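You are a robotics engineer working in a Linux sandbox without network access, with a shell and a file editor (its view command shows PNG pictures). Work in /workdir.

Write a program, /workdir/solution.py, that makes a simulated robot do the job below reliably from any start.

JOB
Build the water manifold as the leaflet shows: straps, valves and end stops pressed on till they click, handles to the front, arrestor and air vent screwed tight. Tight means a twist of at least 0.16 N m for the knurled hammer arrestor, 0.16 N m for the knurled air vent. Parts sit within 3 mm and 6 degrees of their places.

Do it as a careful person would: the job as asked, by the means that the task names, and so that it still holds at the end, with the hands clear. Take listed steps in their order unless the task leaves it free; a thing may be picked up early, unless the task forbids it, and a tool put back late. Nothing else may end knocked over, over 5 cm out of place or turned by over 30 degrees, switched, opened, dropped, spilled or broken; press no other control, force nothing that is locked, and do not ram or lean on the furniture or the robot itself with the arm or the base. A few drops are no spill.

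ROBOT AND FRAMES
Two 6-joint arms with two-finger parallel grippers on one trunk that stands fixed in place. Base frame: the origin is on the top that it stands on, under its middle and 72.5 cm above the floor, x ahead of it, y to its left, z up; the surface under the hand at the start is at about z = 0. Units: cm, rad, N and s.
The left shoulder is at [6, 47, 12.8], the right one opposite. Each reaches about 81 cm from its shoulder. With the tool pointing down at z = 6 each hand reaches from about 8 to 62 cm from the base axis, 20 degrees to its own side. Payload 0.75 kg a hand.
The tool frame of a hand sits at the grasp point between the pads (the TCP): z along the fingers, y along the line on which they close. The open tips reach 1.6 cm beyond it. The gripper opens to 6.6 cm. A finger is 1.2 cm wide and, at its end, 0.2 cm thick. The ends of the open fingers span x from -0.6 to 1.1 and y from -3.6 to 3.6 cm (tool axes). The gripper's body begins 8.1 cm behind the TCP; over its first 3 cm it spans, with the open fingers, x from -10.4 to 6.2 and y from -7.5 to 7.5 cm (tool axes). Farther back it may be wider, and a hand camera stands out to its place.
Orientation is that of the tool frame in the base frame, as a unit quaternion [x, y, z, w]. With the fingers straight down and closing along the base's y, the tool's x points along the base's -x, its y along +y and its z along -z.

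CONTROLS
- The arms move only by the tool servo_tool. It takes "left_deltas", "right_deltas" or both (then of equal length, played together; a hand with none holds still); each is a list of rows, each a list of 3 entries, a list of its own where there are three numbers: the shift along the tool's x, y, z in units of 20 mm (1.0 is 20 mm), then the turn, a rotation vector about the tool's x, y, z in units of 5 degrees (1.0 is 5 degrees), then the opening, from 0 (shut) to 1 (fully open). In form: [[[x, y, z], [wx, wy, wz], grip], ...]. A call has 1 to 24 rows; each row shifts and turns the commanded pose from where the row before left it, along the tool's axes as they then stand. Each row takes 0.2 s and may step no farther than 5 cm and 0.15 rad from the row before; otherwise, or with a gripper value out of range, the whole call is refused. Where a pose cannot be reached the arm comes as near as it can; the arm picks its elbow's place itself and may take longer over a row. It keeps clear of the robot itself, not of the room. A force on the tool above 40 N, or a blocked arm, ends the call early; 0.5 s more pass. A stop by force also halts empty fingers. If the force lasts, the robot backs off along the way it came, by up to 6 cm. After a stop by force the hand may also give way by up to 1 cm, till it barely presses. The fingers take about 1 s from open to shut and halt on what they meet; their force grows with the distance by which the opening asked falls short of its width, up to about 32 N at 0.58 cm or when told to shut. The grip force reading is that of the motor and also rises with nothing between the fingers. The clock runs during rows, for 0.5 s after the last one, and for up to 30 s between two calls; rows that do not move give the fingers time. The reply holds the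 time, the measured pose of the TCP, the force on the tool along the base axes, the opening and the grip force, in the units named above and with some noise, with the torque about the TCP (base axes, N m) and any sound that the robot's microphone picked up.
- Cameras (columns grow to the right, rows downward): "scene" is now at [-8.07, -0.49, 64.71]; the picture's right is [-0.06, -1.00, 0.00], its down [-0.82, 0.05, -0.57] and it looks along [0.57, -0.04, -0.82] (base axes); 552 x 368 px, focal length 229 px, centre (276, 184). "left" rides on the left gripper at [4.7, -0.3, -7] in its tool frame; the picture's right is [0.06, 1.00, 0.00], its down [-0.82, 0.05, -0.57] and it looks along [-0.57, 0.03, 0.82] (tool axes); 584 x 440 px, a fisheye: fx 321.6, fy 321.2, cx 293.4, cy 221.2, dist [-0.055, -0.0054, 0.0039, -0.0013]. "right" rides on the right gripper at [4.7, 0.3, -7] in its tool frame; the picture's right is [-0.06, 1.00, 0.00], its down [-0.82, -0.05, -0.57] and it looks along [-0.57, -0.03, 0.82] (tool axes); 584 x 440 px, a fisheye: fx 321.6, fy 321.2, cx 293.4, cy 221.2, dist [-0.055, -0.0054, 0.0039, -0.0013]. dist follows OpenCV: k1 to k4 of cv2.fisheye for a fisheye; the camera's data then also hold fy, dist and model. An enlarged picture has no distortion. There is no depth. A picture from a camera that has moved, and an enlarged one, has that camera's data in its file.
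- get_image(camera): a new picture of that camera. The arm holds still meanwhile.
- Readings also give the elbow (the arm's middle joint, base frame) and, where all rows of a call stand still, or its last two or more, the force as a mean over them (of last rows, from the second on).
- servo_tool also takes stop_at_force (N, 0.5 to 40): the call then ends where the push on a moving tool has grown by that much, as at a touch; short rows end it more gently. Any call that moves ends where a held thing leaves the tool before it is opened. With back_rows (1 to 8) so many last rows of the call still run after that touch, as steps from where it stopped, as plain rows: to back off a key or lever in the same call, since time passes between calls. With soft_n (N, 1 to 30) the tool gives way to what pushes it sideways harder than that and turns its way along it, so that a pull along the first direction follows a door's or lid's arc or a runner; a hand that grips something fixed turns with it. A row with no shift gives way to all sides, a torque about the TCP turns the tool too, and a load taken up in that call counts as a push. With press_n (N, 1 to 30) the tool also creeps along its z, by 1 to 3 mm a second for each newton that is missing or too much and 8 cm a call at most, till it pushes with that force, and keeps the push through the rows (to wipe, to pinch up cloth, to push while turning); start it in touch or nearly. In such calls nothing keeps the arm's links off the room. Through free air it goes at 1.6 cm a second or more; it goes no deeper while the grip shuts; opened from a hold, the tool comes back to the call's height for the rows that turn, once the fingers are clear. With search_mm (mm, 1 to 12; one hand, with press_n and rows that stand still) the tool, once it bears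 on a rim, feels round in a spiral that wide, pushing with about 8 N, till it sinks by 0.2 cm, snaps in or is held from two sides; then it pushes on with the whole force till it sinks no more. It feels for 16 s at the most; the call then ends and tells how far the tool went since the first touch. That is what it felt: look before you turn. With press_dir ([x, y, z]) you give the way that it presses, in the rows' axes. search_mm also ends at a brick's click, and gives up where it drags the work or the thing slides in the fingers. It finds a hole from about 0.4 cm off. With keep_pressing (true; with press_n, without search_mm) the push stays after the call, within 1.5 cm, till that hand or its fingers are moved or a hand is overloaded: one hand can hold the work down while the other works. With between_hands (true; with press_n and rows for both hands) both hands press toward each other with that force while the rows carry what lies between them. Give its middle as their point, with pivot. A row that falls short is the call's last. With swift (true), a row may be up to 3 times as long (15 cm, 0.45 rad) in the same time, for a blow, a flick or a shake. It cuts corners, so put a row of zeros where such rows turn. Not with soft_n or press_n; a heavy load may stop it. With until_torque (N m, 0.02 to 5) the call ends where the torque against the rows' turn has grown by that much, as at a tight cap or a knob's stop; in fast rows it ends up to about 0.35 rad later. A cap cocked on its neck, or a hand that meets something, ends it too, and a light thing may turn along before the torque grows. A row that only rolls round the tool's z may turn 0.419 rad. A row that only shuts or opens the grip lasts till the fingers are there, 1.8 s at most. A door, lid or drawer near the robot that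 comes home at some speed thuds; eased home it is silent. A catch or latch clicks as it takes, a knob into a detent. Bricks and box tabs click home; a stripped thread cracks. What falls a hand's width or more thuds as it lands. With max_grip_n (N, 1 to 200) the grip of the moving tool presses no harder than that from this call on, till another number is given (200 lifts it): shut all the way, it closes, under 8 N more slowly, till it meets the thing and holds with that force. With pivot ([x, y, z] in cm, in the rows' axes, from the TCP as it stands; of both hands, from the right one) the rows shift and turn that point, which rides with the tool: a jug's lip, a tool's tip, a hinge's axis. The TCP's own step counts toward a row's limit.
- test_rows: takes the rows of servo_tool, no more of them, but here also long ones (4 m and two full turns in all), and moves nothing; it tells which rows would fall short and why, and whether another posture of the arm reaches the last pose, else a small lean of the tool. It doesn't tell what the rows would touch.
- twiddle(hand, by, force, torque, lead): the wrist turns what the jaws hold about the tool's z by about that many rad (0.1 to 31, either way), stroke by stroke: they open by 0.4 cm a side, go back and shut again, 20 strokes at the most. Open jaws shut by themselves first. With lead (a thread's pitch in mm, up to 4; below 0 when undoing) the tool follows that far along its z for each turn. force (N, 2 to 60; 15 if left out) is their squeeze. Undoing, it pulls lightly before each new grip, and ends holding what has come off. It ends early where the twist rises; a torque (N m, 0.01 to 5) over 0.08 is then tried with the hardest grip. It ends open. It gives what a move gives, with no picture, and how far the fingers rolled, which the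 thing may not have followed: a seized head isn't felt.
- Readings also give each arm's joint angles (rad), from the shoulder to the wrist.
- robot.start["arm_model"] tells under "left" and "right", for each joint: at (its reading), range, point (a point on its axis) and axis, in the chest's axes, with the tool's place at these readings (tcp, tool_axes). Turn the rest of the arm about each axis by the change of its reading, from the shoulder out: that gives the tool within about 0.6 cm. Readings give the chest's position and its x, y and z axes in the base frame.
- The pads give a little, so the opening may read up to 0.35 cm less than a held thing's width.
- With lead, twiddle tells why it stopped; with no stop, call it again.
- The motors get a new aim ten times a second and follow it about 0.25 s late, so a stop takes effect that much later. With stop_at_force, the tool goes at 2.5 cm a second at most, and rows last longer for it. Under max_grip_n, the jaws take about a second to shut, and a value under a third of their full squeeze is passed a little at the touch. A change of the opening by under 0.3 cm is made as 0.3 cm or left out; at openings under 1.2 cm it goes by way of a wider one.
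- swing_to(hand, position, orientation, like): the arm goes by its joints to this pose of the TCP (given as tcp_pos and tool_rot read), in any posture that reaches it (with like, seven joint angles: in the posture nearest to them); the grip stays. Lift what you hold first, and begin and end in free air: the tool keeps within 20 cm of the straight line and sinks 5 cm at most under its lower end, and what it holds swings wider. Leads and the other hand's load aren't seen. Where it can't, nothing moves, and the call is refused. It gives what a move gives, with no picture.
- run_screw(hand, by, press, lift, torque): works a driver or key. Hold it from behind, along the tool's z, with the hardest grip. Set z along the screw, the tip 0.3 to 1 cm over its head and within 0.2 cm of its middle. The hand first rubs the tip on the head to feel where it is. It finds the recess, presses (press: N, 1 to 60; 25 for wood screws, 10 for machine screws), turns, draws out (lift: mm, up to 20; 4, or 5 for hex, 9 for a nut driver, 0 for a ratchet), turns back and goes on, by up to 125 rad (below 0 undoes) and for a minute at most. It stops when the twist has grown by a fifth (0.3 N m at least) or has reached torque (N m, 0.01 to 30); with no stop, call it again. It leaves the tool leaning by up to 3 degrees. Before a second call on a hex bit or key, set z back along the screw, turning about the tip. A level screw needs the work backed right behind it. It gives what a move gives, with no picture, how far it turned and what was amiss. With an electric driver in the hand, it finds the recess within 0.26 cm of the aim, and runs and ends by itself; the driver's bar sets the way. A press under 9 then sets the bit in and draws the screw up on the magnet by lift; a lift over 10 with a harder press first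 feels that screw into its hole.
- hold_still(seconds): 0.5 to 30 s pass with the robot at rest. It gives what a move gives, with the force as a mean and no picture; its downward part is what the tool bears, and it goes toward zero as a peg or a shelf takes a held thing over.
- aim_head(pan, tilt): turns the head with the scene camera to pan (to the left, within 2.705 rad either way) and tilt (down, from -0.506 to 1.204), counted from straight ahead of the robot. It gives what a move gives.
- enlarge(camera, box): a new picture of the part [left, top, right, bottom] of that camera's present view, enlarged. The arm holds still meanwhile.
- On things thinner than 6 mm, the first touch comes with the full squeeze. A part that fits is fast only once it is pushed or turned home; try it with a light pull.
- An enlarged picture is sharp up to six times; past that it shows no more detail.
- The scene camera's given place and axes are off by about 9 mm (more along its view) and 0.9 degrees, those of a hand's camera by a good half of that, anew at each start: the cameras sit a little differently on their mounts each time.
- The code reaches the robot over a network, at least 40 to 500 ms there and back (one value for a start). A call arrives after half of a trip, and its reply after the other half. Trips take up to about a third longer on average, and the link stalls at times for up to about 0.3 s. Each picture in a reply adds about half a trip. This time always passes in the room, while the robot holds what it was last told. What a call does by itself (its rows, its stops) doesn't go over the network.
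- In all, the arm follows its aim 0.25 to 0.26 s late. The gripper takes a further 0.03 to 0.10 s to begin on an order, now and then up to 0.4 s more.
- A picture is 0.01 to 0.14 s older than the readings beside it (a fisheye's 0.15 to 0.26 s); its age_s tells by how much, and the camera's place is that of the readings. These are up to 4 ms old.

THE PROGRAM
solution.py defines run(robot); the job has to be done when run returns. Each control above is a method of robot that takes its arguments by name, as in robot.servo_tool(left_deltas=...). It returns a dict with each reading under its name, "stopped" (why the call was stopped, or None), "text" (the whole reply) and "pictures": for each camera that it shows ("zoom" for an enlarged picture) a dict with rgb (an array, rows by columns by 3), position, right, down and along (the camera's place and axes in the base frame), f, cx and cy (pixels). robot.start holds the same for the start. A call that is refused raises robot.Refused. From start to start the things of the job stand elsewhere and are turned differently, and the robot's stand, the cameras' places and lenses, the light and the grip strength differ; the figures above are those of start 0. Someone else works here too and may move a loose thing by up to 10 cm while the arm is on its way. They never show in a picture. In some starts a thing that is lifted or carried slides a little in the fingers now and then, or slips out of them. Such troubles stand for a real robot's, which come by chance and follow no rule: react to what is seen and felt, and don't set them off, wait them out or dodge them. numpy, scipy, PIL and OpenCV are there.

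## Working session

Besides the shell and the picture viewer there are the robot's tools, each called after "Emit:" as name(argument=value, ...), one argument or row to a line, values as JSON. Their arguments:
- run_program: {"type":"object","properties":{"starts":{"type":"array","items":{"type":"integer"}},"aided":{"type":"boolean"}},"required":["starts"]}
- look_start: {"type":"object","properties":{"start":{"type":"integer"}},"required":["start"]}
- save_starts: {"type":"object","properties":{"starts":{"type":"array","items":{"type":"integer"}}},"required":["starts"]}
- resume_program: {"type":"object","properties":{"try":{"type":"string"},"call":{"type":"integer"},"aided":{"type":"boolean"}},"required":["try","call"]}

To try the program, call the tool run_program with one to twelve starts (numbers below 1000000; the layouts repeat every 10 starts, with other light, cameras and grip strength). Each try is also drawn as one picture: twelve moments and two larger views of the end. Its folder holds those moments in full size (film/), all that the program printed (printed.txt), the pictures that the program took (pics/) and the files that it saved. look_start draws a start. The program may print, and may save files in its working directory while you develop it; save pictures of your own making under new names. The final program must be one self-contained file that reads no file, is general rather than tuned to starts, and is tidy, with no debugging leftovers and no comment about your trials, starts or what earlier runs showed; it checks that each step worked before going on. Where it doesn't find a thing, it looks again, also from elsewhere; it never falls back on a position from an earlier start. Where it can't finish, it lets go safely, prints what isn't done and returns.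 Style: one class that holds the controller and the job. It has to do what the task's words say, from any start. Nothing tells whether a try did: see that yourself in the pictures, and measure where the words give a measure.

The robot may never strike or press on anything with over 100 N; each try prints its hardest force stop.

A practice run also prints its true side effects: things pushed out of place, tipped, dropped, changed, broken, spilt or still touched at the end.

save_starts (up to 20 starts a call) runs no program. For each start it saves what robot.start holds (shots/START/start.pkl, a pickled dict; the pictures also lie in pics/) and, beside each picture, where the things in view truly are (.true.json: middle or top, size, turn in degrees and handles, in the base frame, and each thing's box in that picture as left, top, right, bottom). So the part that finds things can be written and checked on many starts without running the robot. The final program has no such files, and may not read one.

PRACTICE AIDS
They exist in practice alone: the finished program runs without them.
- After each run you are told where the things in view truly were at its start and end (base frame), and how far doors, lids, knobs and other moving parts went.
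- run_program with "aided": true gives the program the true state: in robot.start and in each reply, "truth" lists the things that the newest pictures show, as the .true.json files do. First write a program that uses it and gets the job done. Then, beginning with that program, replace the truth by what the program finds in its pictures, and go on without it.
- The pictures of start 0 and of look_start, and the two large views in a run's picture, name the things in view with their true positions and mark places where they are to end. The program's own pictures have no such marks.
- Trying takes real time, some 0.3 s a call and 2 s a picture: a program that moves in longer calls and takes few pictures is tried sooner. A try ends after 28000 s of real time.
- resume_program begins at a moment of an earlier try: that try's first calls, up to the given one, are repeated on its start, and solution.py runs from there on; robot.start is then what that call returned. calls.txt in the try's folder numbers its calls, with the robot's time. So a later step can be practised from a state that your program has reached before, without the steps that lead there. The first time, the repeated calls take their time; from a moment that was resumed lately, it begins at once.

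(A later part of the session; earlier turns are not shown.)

Emit:
run_program(
  starts=[0],
  aided=true,
)

```text
start 0: the program ran to its end; ended at 5 s after 14 calls; force stops 0; side effects: none; picture: runs/002_start0/film.png
truly, at the start (base frame, cm): blue manifold bar middle [51.1, -7.0, 2.4], turned -90.0 degrees; blue pex pipe middle [43.0, 32.7, 4.9], turned -90.0 degrees; blue pex pipe middle [48.0, 32.7, 4.9], turned -90.0 degrees; blue pex pipe middle [53.0, 32.8, 4.9], turned -90.0 degrees; blue pex pipe middle [43.0, 27.7, 4.9], turned -90.0 degrees; red manifold bar middle [44.5, 1.5, 2.4], turned -87.0 degrees; red pex pipe middle [48.0, 27.7, 4.9], turned -90.0 degrees; red pex pipe middle [53.0, 27.8, 4.9], turned -90.0 degrees; blue shut-off valve middle [19.9, 21.1, 3.1], turned -82.0 degrees; blue shut-off valve middle [25.6, 27.8, 3.1], turned -75.0 degrees; blue shut-off valve middle [16.6, 26.7, 3.1], turned -68.0 degrees; blue shut-off valve middle [32.9, 25.1, 3.1], turned -98.0 degrees; knurled hammer arrestor middle [41.7, -25.2, 5.4], turned -74.0 degrees; red shut-off valve middle [17.1, -17.0, 3.1], turned -81.0 degrees; red shut-off valve middle [23.1, -31.4, 3.1], turned -83.0 degrees; brass end stop middle [23.3, -24.1, 1.5], turned -93.0 degrees
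truly, at the end (base frame, cm): blue manifold bar middle [51.1, -7.0, 2.4], turned -90.0 degrees; blue pex pipe middle [43.0, 32.7, 4.9], turned -90.0 degrees; blue pex pipe middle [48.0, 32.7, 4.9], turned -90.0 degrees; blue pex pipe middle [53.0, 32.8, 4.9], turned -90.0 degrees; blue pex pipe middle [43.0, 27.7, 4.9], turned -90.0 degrees; red manifold bar middle [44.5, 1.5, 2.4], turned -87.0 degrees; red pex pipe middle [48.0, 27.7, 4.9], turned -90.0 degrees; red pex pipe middle [53.0, 27.8, 4.9], turned -90.0 degrees; blue shut-off valve middle [19.9, 21.1, 3.1], turned -82.0 degrees; blue shut-off valve middle [25.6, 27.8, 3.1], turned -75.0 degrees; blue shut-off valve middle [16.6, 26.7, 3.1], turned -68.0 degrees; blue shut-off valve middle [32.9, 25.1, 3.1], turned -98.0 degrees; knurled hammer arrestor middle [41.7, -25.2, 5.4], turned -74.0 degrees; red shut-off valve middle [17.1, -17.0, 3.1], turned -81.0 degrees; red shut-off valve middle [23.1, -31.4, 3.1], turned -83.0 degrees; brass end stop middle [23.3, -24.1, 1.5], turned -93.0 degrees
x': 558.1, 'cy': 116.5, 'age_s': 0.027}
(368, 552, 3) {'position': array([-8.07, -0.49, 64.71]), 'right': array([-0.0613, -0.9981,  0.    ]), 'down': array([-0.8175,  0.0502, -0.5737]), 'along': array([ 0.5726, -0.0351, -0.8191]), 'f': 1405.5, 'cx': 6.1, 'cy': 116.5, 'age_s': 0.023}
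6.13 times; it has an f, cx and cy of its own
[{'name': 'blue manifold bar', 'centre': [51.1, -7.0, 2.4], 'size': [32.0, 2.6, 4.8], 'yaw': -90.0, 'tilt': 0, 'foot_top_z': [0.0, 4.8]}, {'name': 'blue pex pipe', 'centre': [43.0, 32.7, 4.9], 'size': [1.6, 1.6, 9.0], 'yaw': -90.0, 'tilt': 0, 'foot_top_z': [0.4, 9.4]}, {'name': 'blue pex pipe', 'centre': [48.0, 32.7, 4.9], 'size': [1.6, 1.6, 9.0], 'yaw': -90.0, 'tilt': 0, 'foot_top_z': [0.4, 9.4]}, {'name': 'blue pex pipe', 'centre': [53.0, 32.8, 4.9], 'size': [1.6, 1.6, 9.0], 'yaw': -90.0, 'tilt': 0, 'foot_top_z': [0.4, 9.4]}, {'name': 'blue pex pipe', 'centre': [43.0, 27.7, 4.9], 'size': [1.6, 1.6, 9.0], 'yaw': -90.0, 'tilt': 0, 'foot_top_z': [0.4, 9.4]}, {'name': 'red manifold bar', 'centre': [44.5, 1.5, 2.4], 'size': [32.0, 2.6, 4.8], 'yaw': -87.0, 'tilt': 0, 'foot_top_z': [0.0, 4.8]}, {'name': 'red pex pipe', 'centre': [48.0, 27.7, 4.9], 'size': [1.6, 1.6, 9.0], 'yaw': -90.0, 'tilt': 0, 'foot_top_z': [0.4, 9.4]}, {'name': 'red pex pipe', 'centre': [53.0, 27.8, 4.9], 'size': [1.6, 1.6, 9.0], 'yaw': -90.0, 'tilt': 0, 'foot_top_z': [0.4, 9.4]}, {'name': 'blue shut-off valve', 'centre': [19.9, 21.1, 3.1], 'size': [2.7, 4.0, 6.2], 'yaw': -82.0, 'tilt': 0, 'foot_top_z': [0.0, 6.2]}, {'name': 'blue shut-off valve', 'centre': [25.6, 27.8, 3.1], 'size': [2.7, 4.0, 6.2], 'yaw': -75.0, 'tilt': 0, 'foot_top_z': [0.0, 6.2]}, {'name': 'blue shut-off valve', 'centre': [16.6, 26.7, 3.1], 'size': [2.7, 4.0, 6.2], 'yaw': -68.0, 'tilt': 0, 'foot_top_z': [0.0, 6.2]}, {'name': 'blue shut-off valve', 'centre': [32.9, 25.1, 3.1], 'size': [2.7, 4.0, 6.2], 'yaw': -98.0, 'tilt': 0, 'foot_top_z': [0.0, 6.2]}, {'name': 'knurled hammer arrestor', 'centre': [41.7, -25.2, 5.4], 'size': [3.2, 3.2, 10.7], 'yaw': -74.0, 'tilt': 0, 'foot_top_z': [0.0, 10.7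]}, {'name': 'red shut-off valve', 'centre': [17.1, -17.0, 3.1], 'size': [2.7, 4.0, 6.2], 'yaw': -81.0, 'tilt': 0, 'foot_top_z': [0.0, 6.2]}, {'name': 'red shut-off valve', 'centre': [23.1, -31.4, 3.1], 'size': [2.7, 4.0, 6.2], 'yaw': -83.0, 'tilt': 0, 'foot_top_z': [0.0, 6.2]}, {'name': 'brass end stop', 'centre': [23.3, -24.1, 1.5], 'size': [2.7, 2.7, 3.0], 'yaw': -93.0, 'tilt': 0, 'foot_top_z': [0.0, 3.0]}]
```

```bash
cd /workdir; ls -R runs/002_start0 | head -70; head -c 3500 runs/002_start0/printed.txt; cat runs/002_start0/calls.txt | cut -c1-200
```

```text
runs/002_start0:
calls.txt
film
film.png
pics
printed.txt
solution.py

runs/002_start0/film:
00_0s.png
01_0s.png
02_0s.png
03_3s.png
04_3s.png
05_3s.png
06_3s.png
07_3s.png
08_3s.png
09_5s.png
10_5s.png
11_5s.png

runs/002_start0/pics:
000_left.json
000_left.png
000_right.json
000_right.png
000_scene.json
000_scene.png
002_scene.json
002_scene.png
003_zoom.json
003_zoom.png
004_zoom.json
004_zoom.png
005_zoom.json
005_zoom.png
006_zoom.json
006_zoom.png
007_zoom.json
007_zoom.png
008_zoom.json
008_zoom.png
009_zoom.json
009_zoom.png
010_zoom.json
010_zoom.png
011_zoom.json
011_zoom.png
012_zoom.json
012_zoom.png
013_zoom.json
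013_zoom.png
014_zoom.json
014_zoom.png
t: 3.0
left_tcp_pos: [33.6, 47.0, 28.62]
left_tool_rot: [0.002, 1.0, 0.0, -0.015]
left_wrist_force: [0.4, 0.0, -1.8]
left_ft_torque: [0.02, -0.02, 0.08]
left_width: 6.6
left_gripper_force: 0.1
left_joint angles: [0.0, -0.239, 0.0, 1.635, 0.0, 1.777, -0.005]
left_elbow: [4.7, 47.0, 43.4]
right_tcp_pos: [32.27, -38.95, 30.14]
right_tool_rot: [-0.003, 1.0, -0.002, -0.01]
right_wrist_force: [2.7, 1.1, 1.7]
right_ft_torque: [0.03, -0.02, -0.04]
right_width: 6.6
right_gripper_force: 0.0
right_joint angles: [0.295, -0.241, 0.0, 1.585, 0.003, 1.819, 0.29]
right_elbow: [4.71, -47.4, 43.41]
left joints allow a turn about the tool's z of: [2.967, -2.967]
right joints allow a turn about the tool's z of: [2.618, -3.316]
chest position: [0.0, -0.0, 12.8]
chest axes: [[1.0, 0.0, 0.0], [0.0, 1.0, 0.0], [0.0, 0.0, 1.0]]
head pan, tilt: [-0.061, 0.96]
['stopped', 'text', 't', 'left_tcp_pos', 'left_tool_rot', 'left_wrist_force', 'left_ft_torque', 'left_width', 'left_gripper_force', 'left_joint angles', 'left_elbow', 'right_tcp_pos', 'right_tool_rot', 'right_wrist_force', 'right_ft_torque', 'right_width', 'right_gripper_force', 'right_joint angles', 'right_elbow', "left joints allow a turn about the tool's z of", "right joints allow a turn about the tool's z of", 'chest position', 'chest axes', 'head pan, tilt', 'truth', 'pictures']
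[]
taken
['scene']
(368, 552, 3) {'position': array([-8.07, -0.49, 64.71]), 'right': array([-0.0612, -0.9981,  0.    ]), 'down': array([-0.8175,  0.0502, -0.5737]), 'along': array([ 0.5726, -0.0351, -0.8191]), 'f': 903.5, 'cx': 299.7, 'cy': 509.3, 'age_s': 0.036}
(368, 552, 3) {'position': array([-8.07, -0.49, 64.71]), 'right': array([-0.0612, -0.9981,  0.    ]), 'down': array([-0.8175,  0.0502, -0.5737]), 'along': array([ 0.5726, -0.0351, -0.8191]), 'f': 1581.2, 'cx': 524.4, 'cy': 891.2, 'age_s': 0.023}
(368, 552, 3) {'position': array([-8.07, -0.49, 64.71]), 'right': array([-0.0613, -0.9981,  0.    ]), 'down': array([-0.8175,  0.0502, -0.5737]), 'along': array([ 0.5726, -0.0351, -0.8191]), 'f': 1581.2, 'cx': 110.4, 'cy': 891.2, 'age_s': 0.052}
(368, 552, 3) {'position': array([-8.07, -0.49, 64.71]), 'right': array([-0.0613, -0.9981,  0.    ]), 'down': array([-0.8175,  0.0502, -0.5737]), 'along': array([ 0.5726, -0.0351, -0.8191]), 'f': 1581.2, 'cx': 524.4, 'cy': 594.5, 'age_s': 0.025}
(368, 552, 3) {'position': array([-8.07, -0.49, 64.71]), 'right': array([-0.0613, -0.9981,  0.    ]), 'down': array([-0.8175,  0.0502, -0.5737]), 'along': array([ 0.5726, -0.0351, -0.8191]), 'f': 1581.2, 'cx': 110.4, 'cy': 594.5, 'age_s': 0.045}
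(368, 552, 3) {'position': array([-8.07, -0.49, 64.71]), 'right': array([-0.0613, -0.9981,  0.    ]), 'down': array([-0.8175,  0.0502, -0.5737]), 'along': array([ 0.5726, -0.0351, -0.8191]), 'f': 1374.9, 'cx': 756.0, 'cy': 325.0, 'age_s': 0.041}
(368, 552, 3) {'position': array([-8.07, -0.49, 64.71]), 'right': array([-0.0613, -0.9981,  0.    ]), 'down': array([-0.8175,  0.0502, -0.5737]), 'along': array([ 0.5726, -0.0351, -0.8191]), 'f': 903.5, 'cx': 299.7, 'cy': 213.6, 'age_s': 0.028}
(368, 552, 3) {'position': array([-8.07, -0.49, 64.71]), 'right': array([-0.0613, -0.9981,  0.    ]), 'down': array([-0.8175,  0.0502, -0.5737]), 'along': array([ 0.5726, -0.0351, -0.8191]), 'f': 1374.9, 'cx': -204.0, 'cy': 265.0, 'age_s': 0.024}
(368, 552, 3) {'position': array([-8.07, -0.49, 64.71]), 'right': array([-0.0613, -0.9981,  0.    ]), 'down': array([-0.8175,  0.0502, -0.5737]), 'along': array([ 0.5726, -0.0351,1 3.0 s servo_tool
2 3.1 s get_image
3 3.2 s enlarge
4 3.3 s enlarge
5 3.5 s enlarge
6 3.6 s enlarge
7 3.7 s enlarge
8 3.8 s enlarge
9 4.0 s enlarge
10 4.1 s enlarge
11 4.2 s enlarge
12 4.3 s enlarge
13 4.5 s enlarge
14 4.6 s enlarge
```

View /workdir/runs/002_start0/film.png

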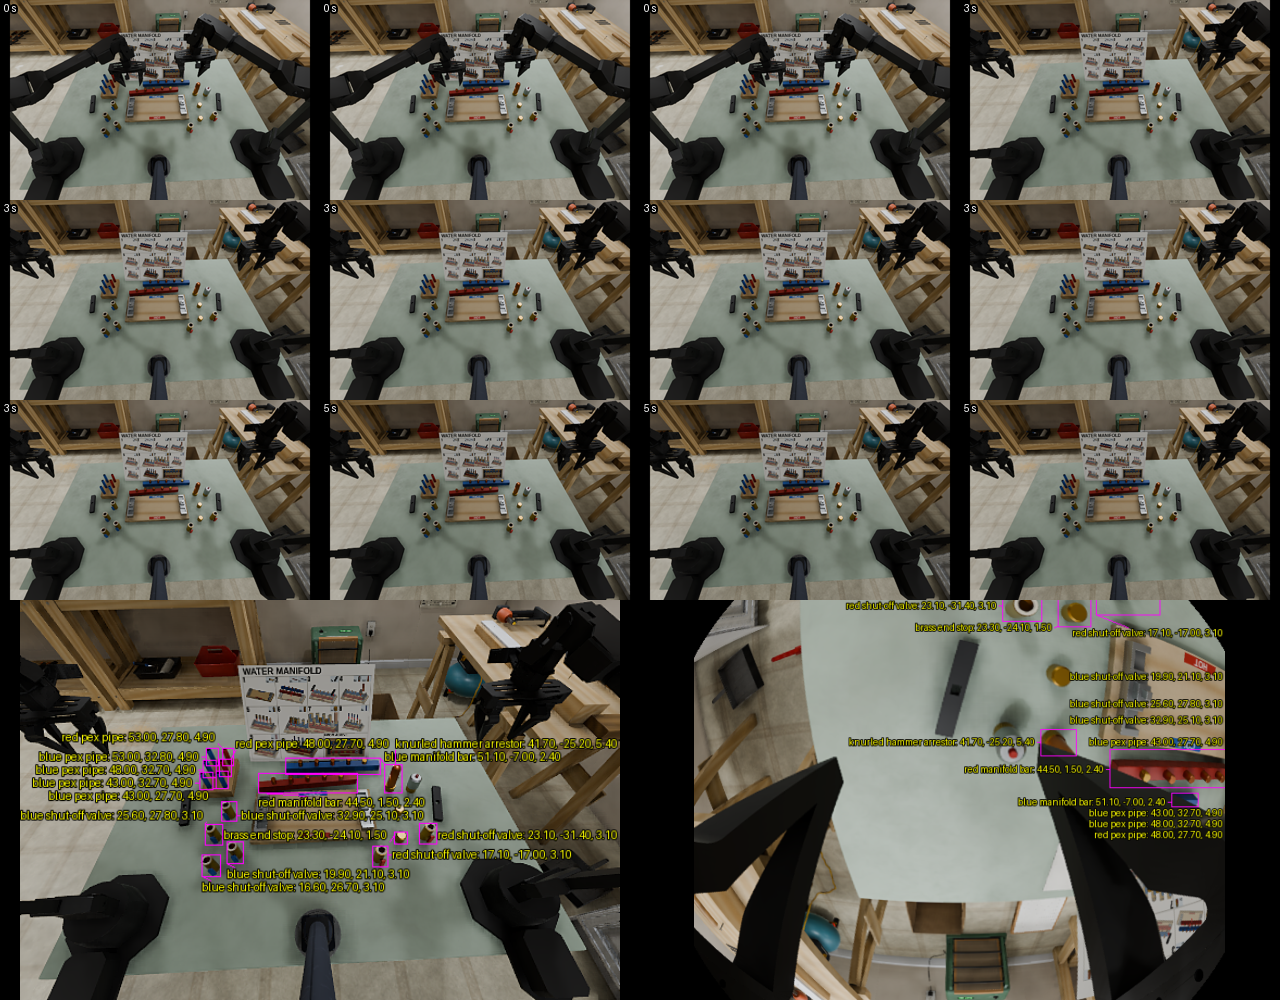

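```bash
cd /workdir; mkdir -p tools; cat > tools/mont.py <<'EOF'
import sys,cv2,numpy as np
# usage: mont.py out cols scale files...
out=sys.argv[1]; cols=int(sys.argv[2]); sc=float(sys.argv[3]); fs=sys.argv[4:]
ims=[cv2.imread(f) for f in fs]
ims=[cv2.resize(i,None,fx=sc,fy=sc,interpolation=cv2.INTER_CUBIC if sc>1 else cv2.INTER_AREA) for i in ims]
h=max(i.shape[0] for i in ims); w=max(i.shape[1] for i in ims)
rows=(len(ims)+cols-1)//cols
M=np.zeros((rows*h,cols*w,3),np.uint8)
for k,(i,f) in enumerate(zip(ims,fs)):
    i=i.copy(); cv2.putText(i,f.split('/')[-1][:-4],(3,12),0,0.4,(0,255,255),1)
    M[k//cols*h:k//cols*h+i.shape[0],k%cols*w:k%cols*w+i.shape[1]]=i
cv2.imwrite(out,M)
EOF
P=runs/002_start0/pics; python3 tools/mont.py /tmp/a.png 2 1.6 $P/00{4,5,6,7}_zoom.png;  python3 tools/mont.py /tmp/b.png 3 1.1 $P/0{03,08,09,10,11,12,13,14}_zoom.png
```

```text
(no output)
```

View /tmp/a.png

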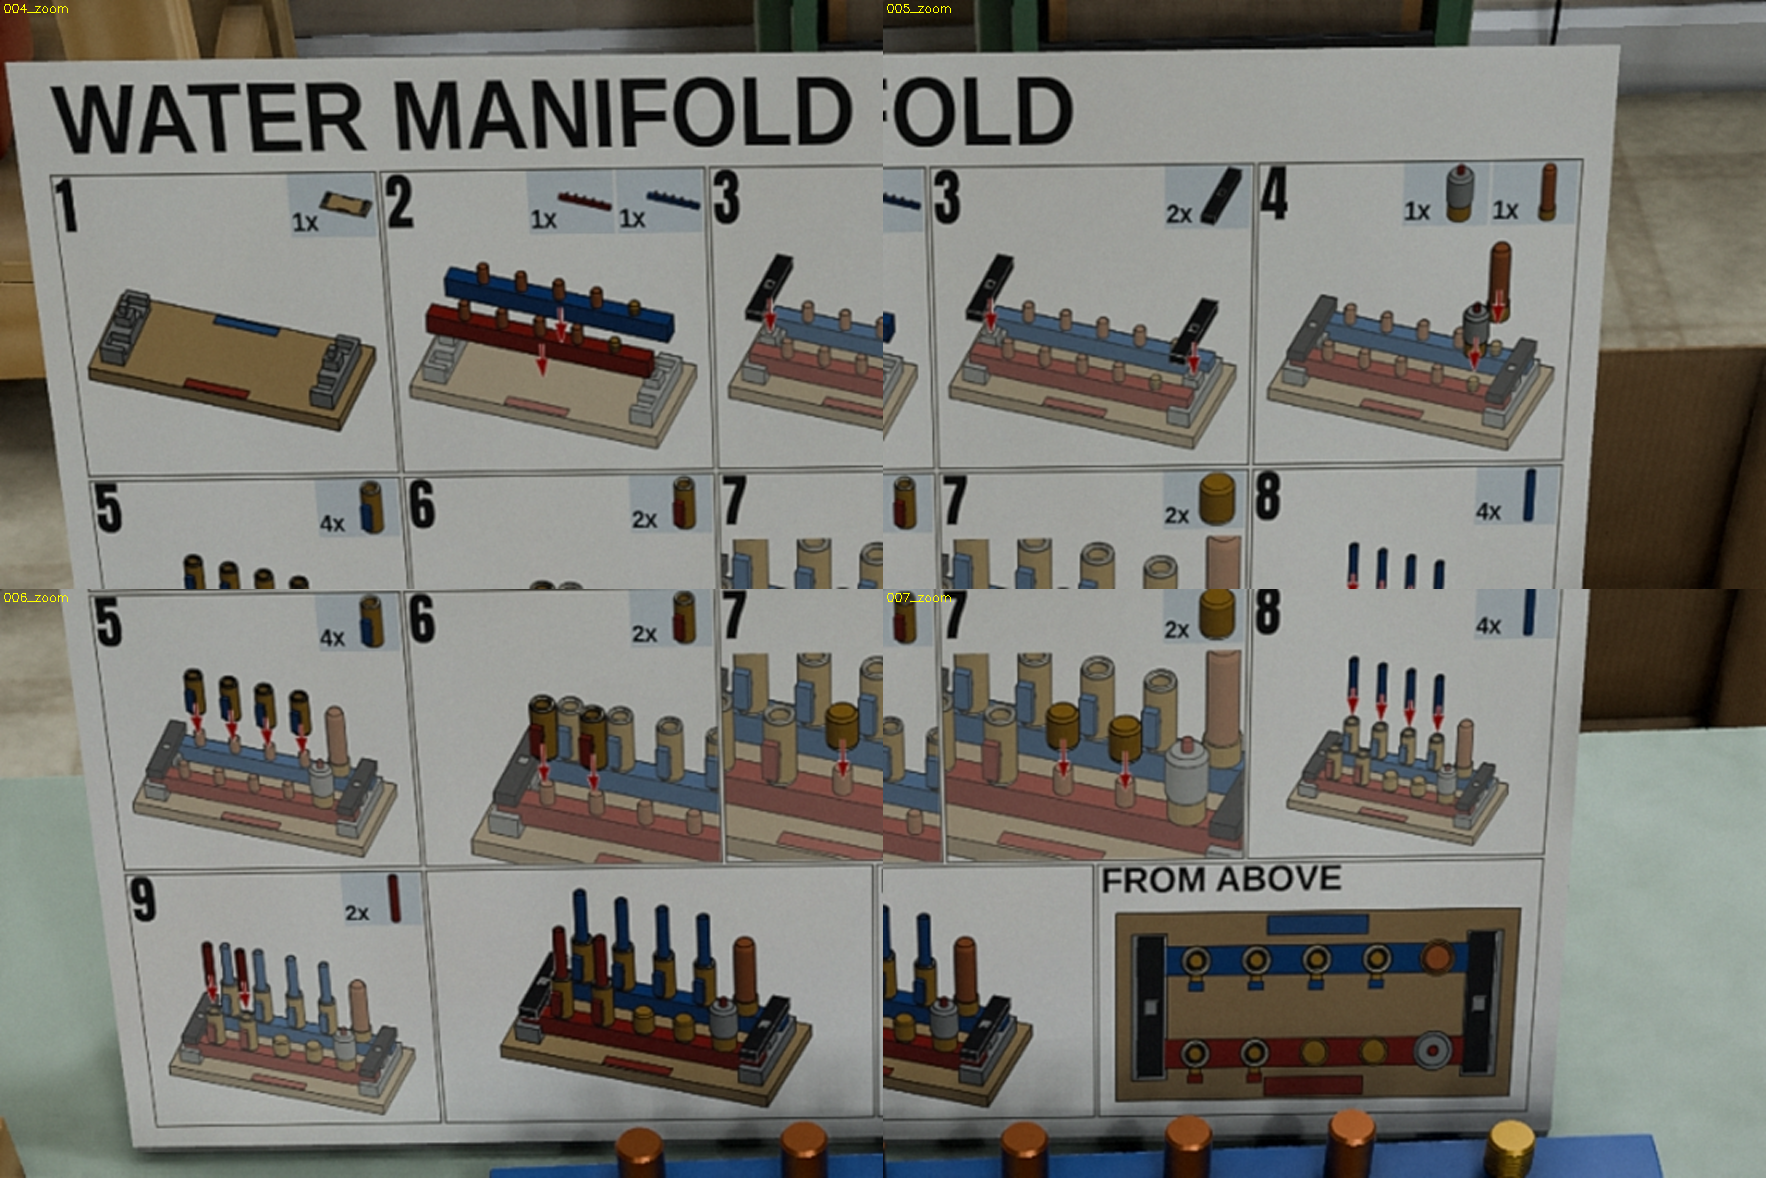

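View /tmp/b.png

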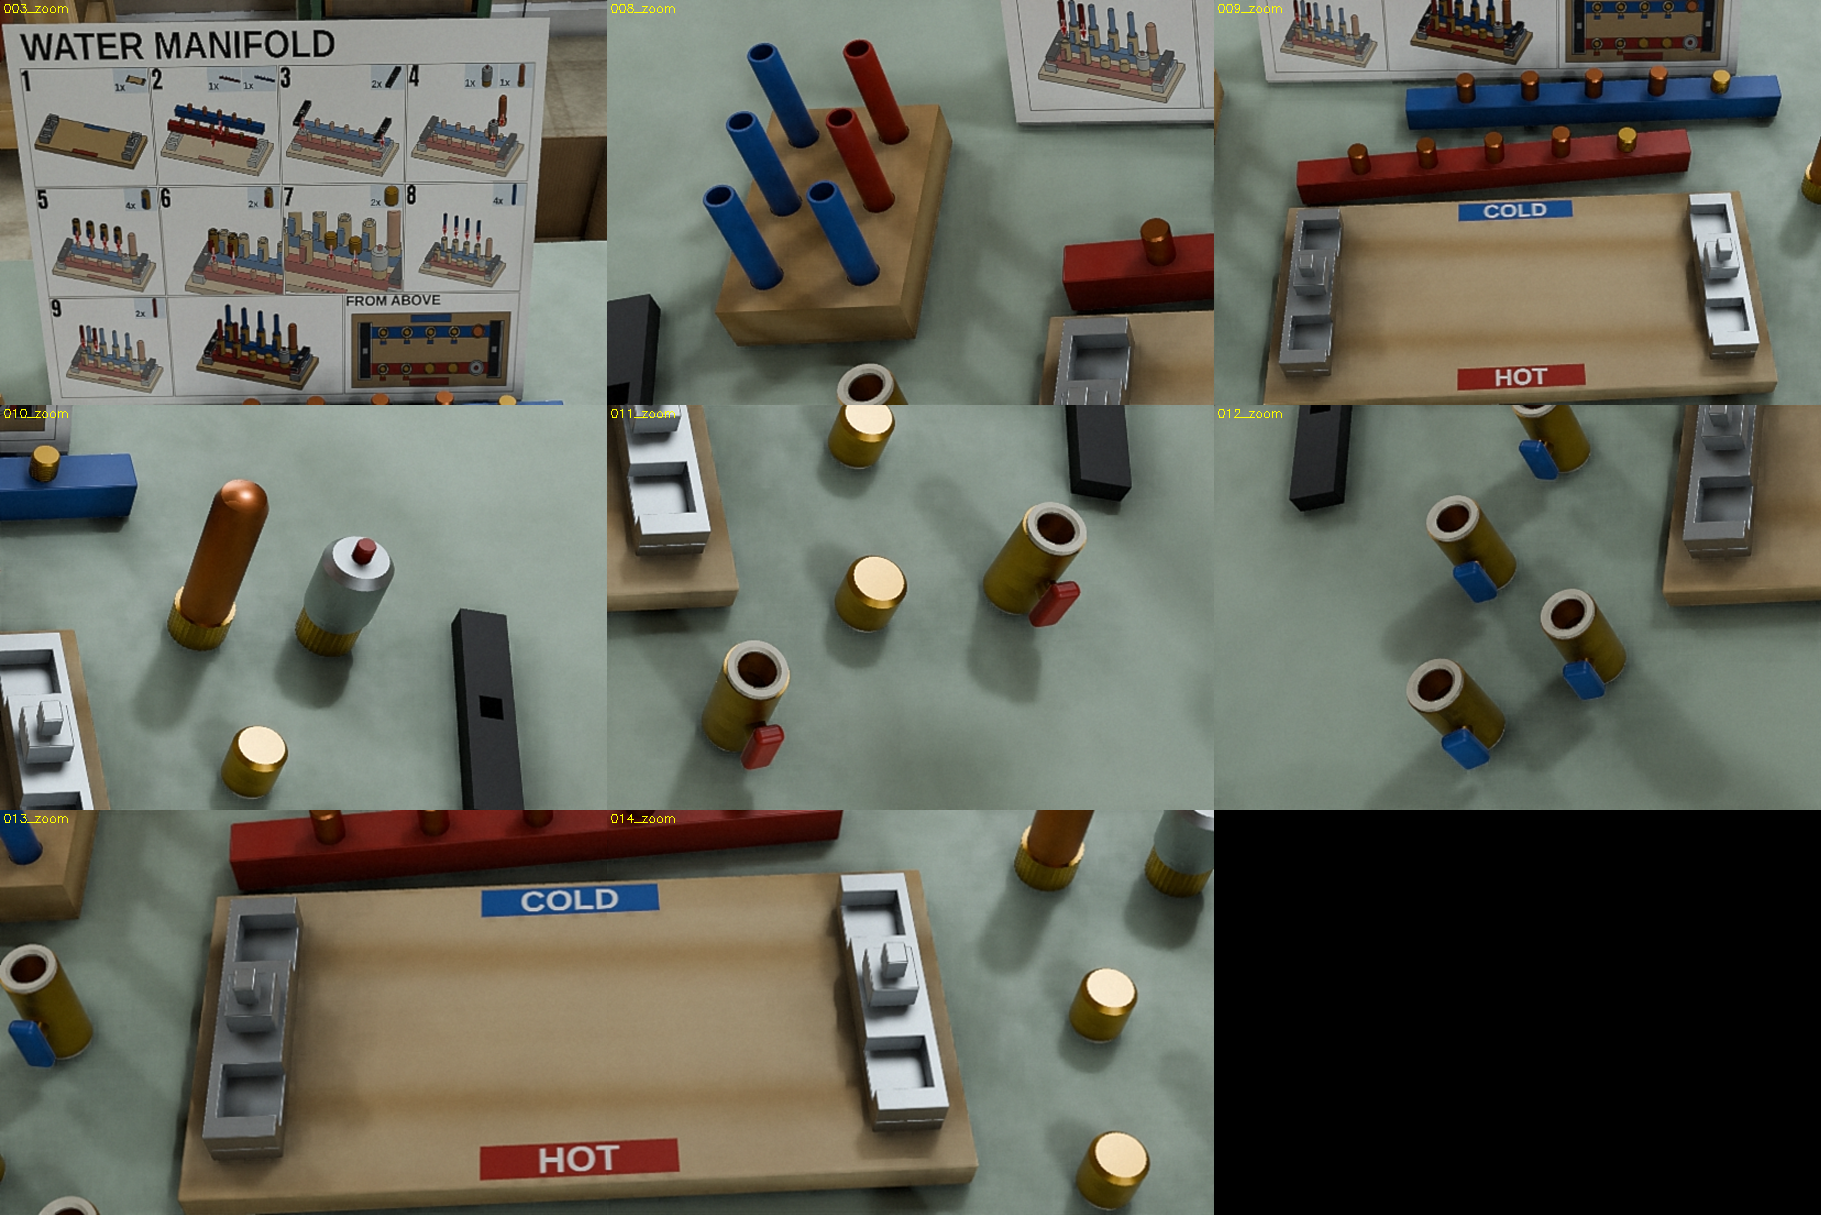

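```bash
cd /workdir; cat > solution.py <<'EOF'
import numpy as np, cv2, pickle
def run(robot):
    s=robot.start
    def rows(side,tgt):
        p=np.array(s[side+'_tcp_pos']); d=np.array(tgt)-p
        return [[[-d[0]/24,d[1]/24,-d[2]/24],[0,0,0],1]]*12
    r=robot.servo_tool(left_deltas=rows('left',[32,50,32]), right_deltas=rows('right',[32,-54,32]))
    r=robot.get_image(camera='scene'); p=r['pictures']['scene']
    def proj(X):
        d=np.array(X)-p['position']; z=d@p['along']
        return np.array([p['cx']+p['f']*(d@p['right'])/z,p['cy']+p['f']*(d@p['down'])/z])
    c=proj([56,-4,12])
    robot.enlarge(camera='scene',box=[int(c[0]-90),max(0,int(c[1]-60)),int(c[0]+90),max(0,int(c[1]-60))+120])
    for X in ([40,22,0],[40,-28,0],[14,20,0],[14,-26,0],[30,-3,0]):
        c=proj(X)
        robot.enlarge(camera='scene',box=[int(c[0]-84),int(c[1]-60),int(c[0]-84)+168,int(c[1]-60)+112])
    pickle.dump(r['truth'],open('truth.pkl','wb'))
EOF
```

```text
(no output)
```

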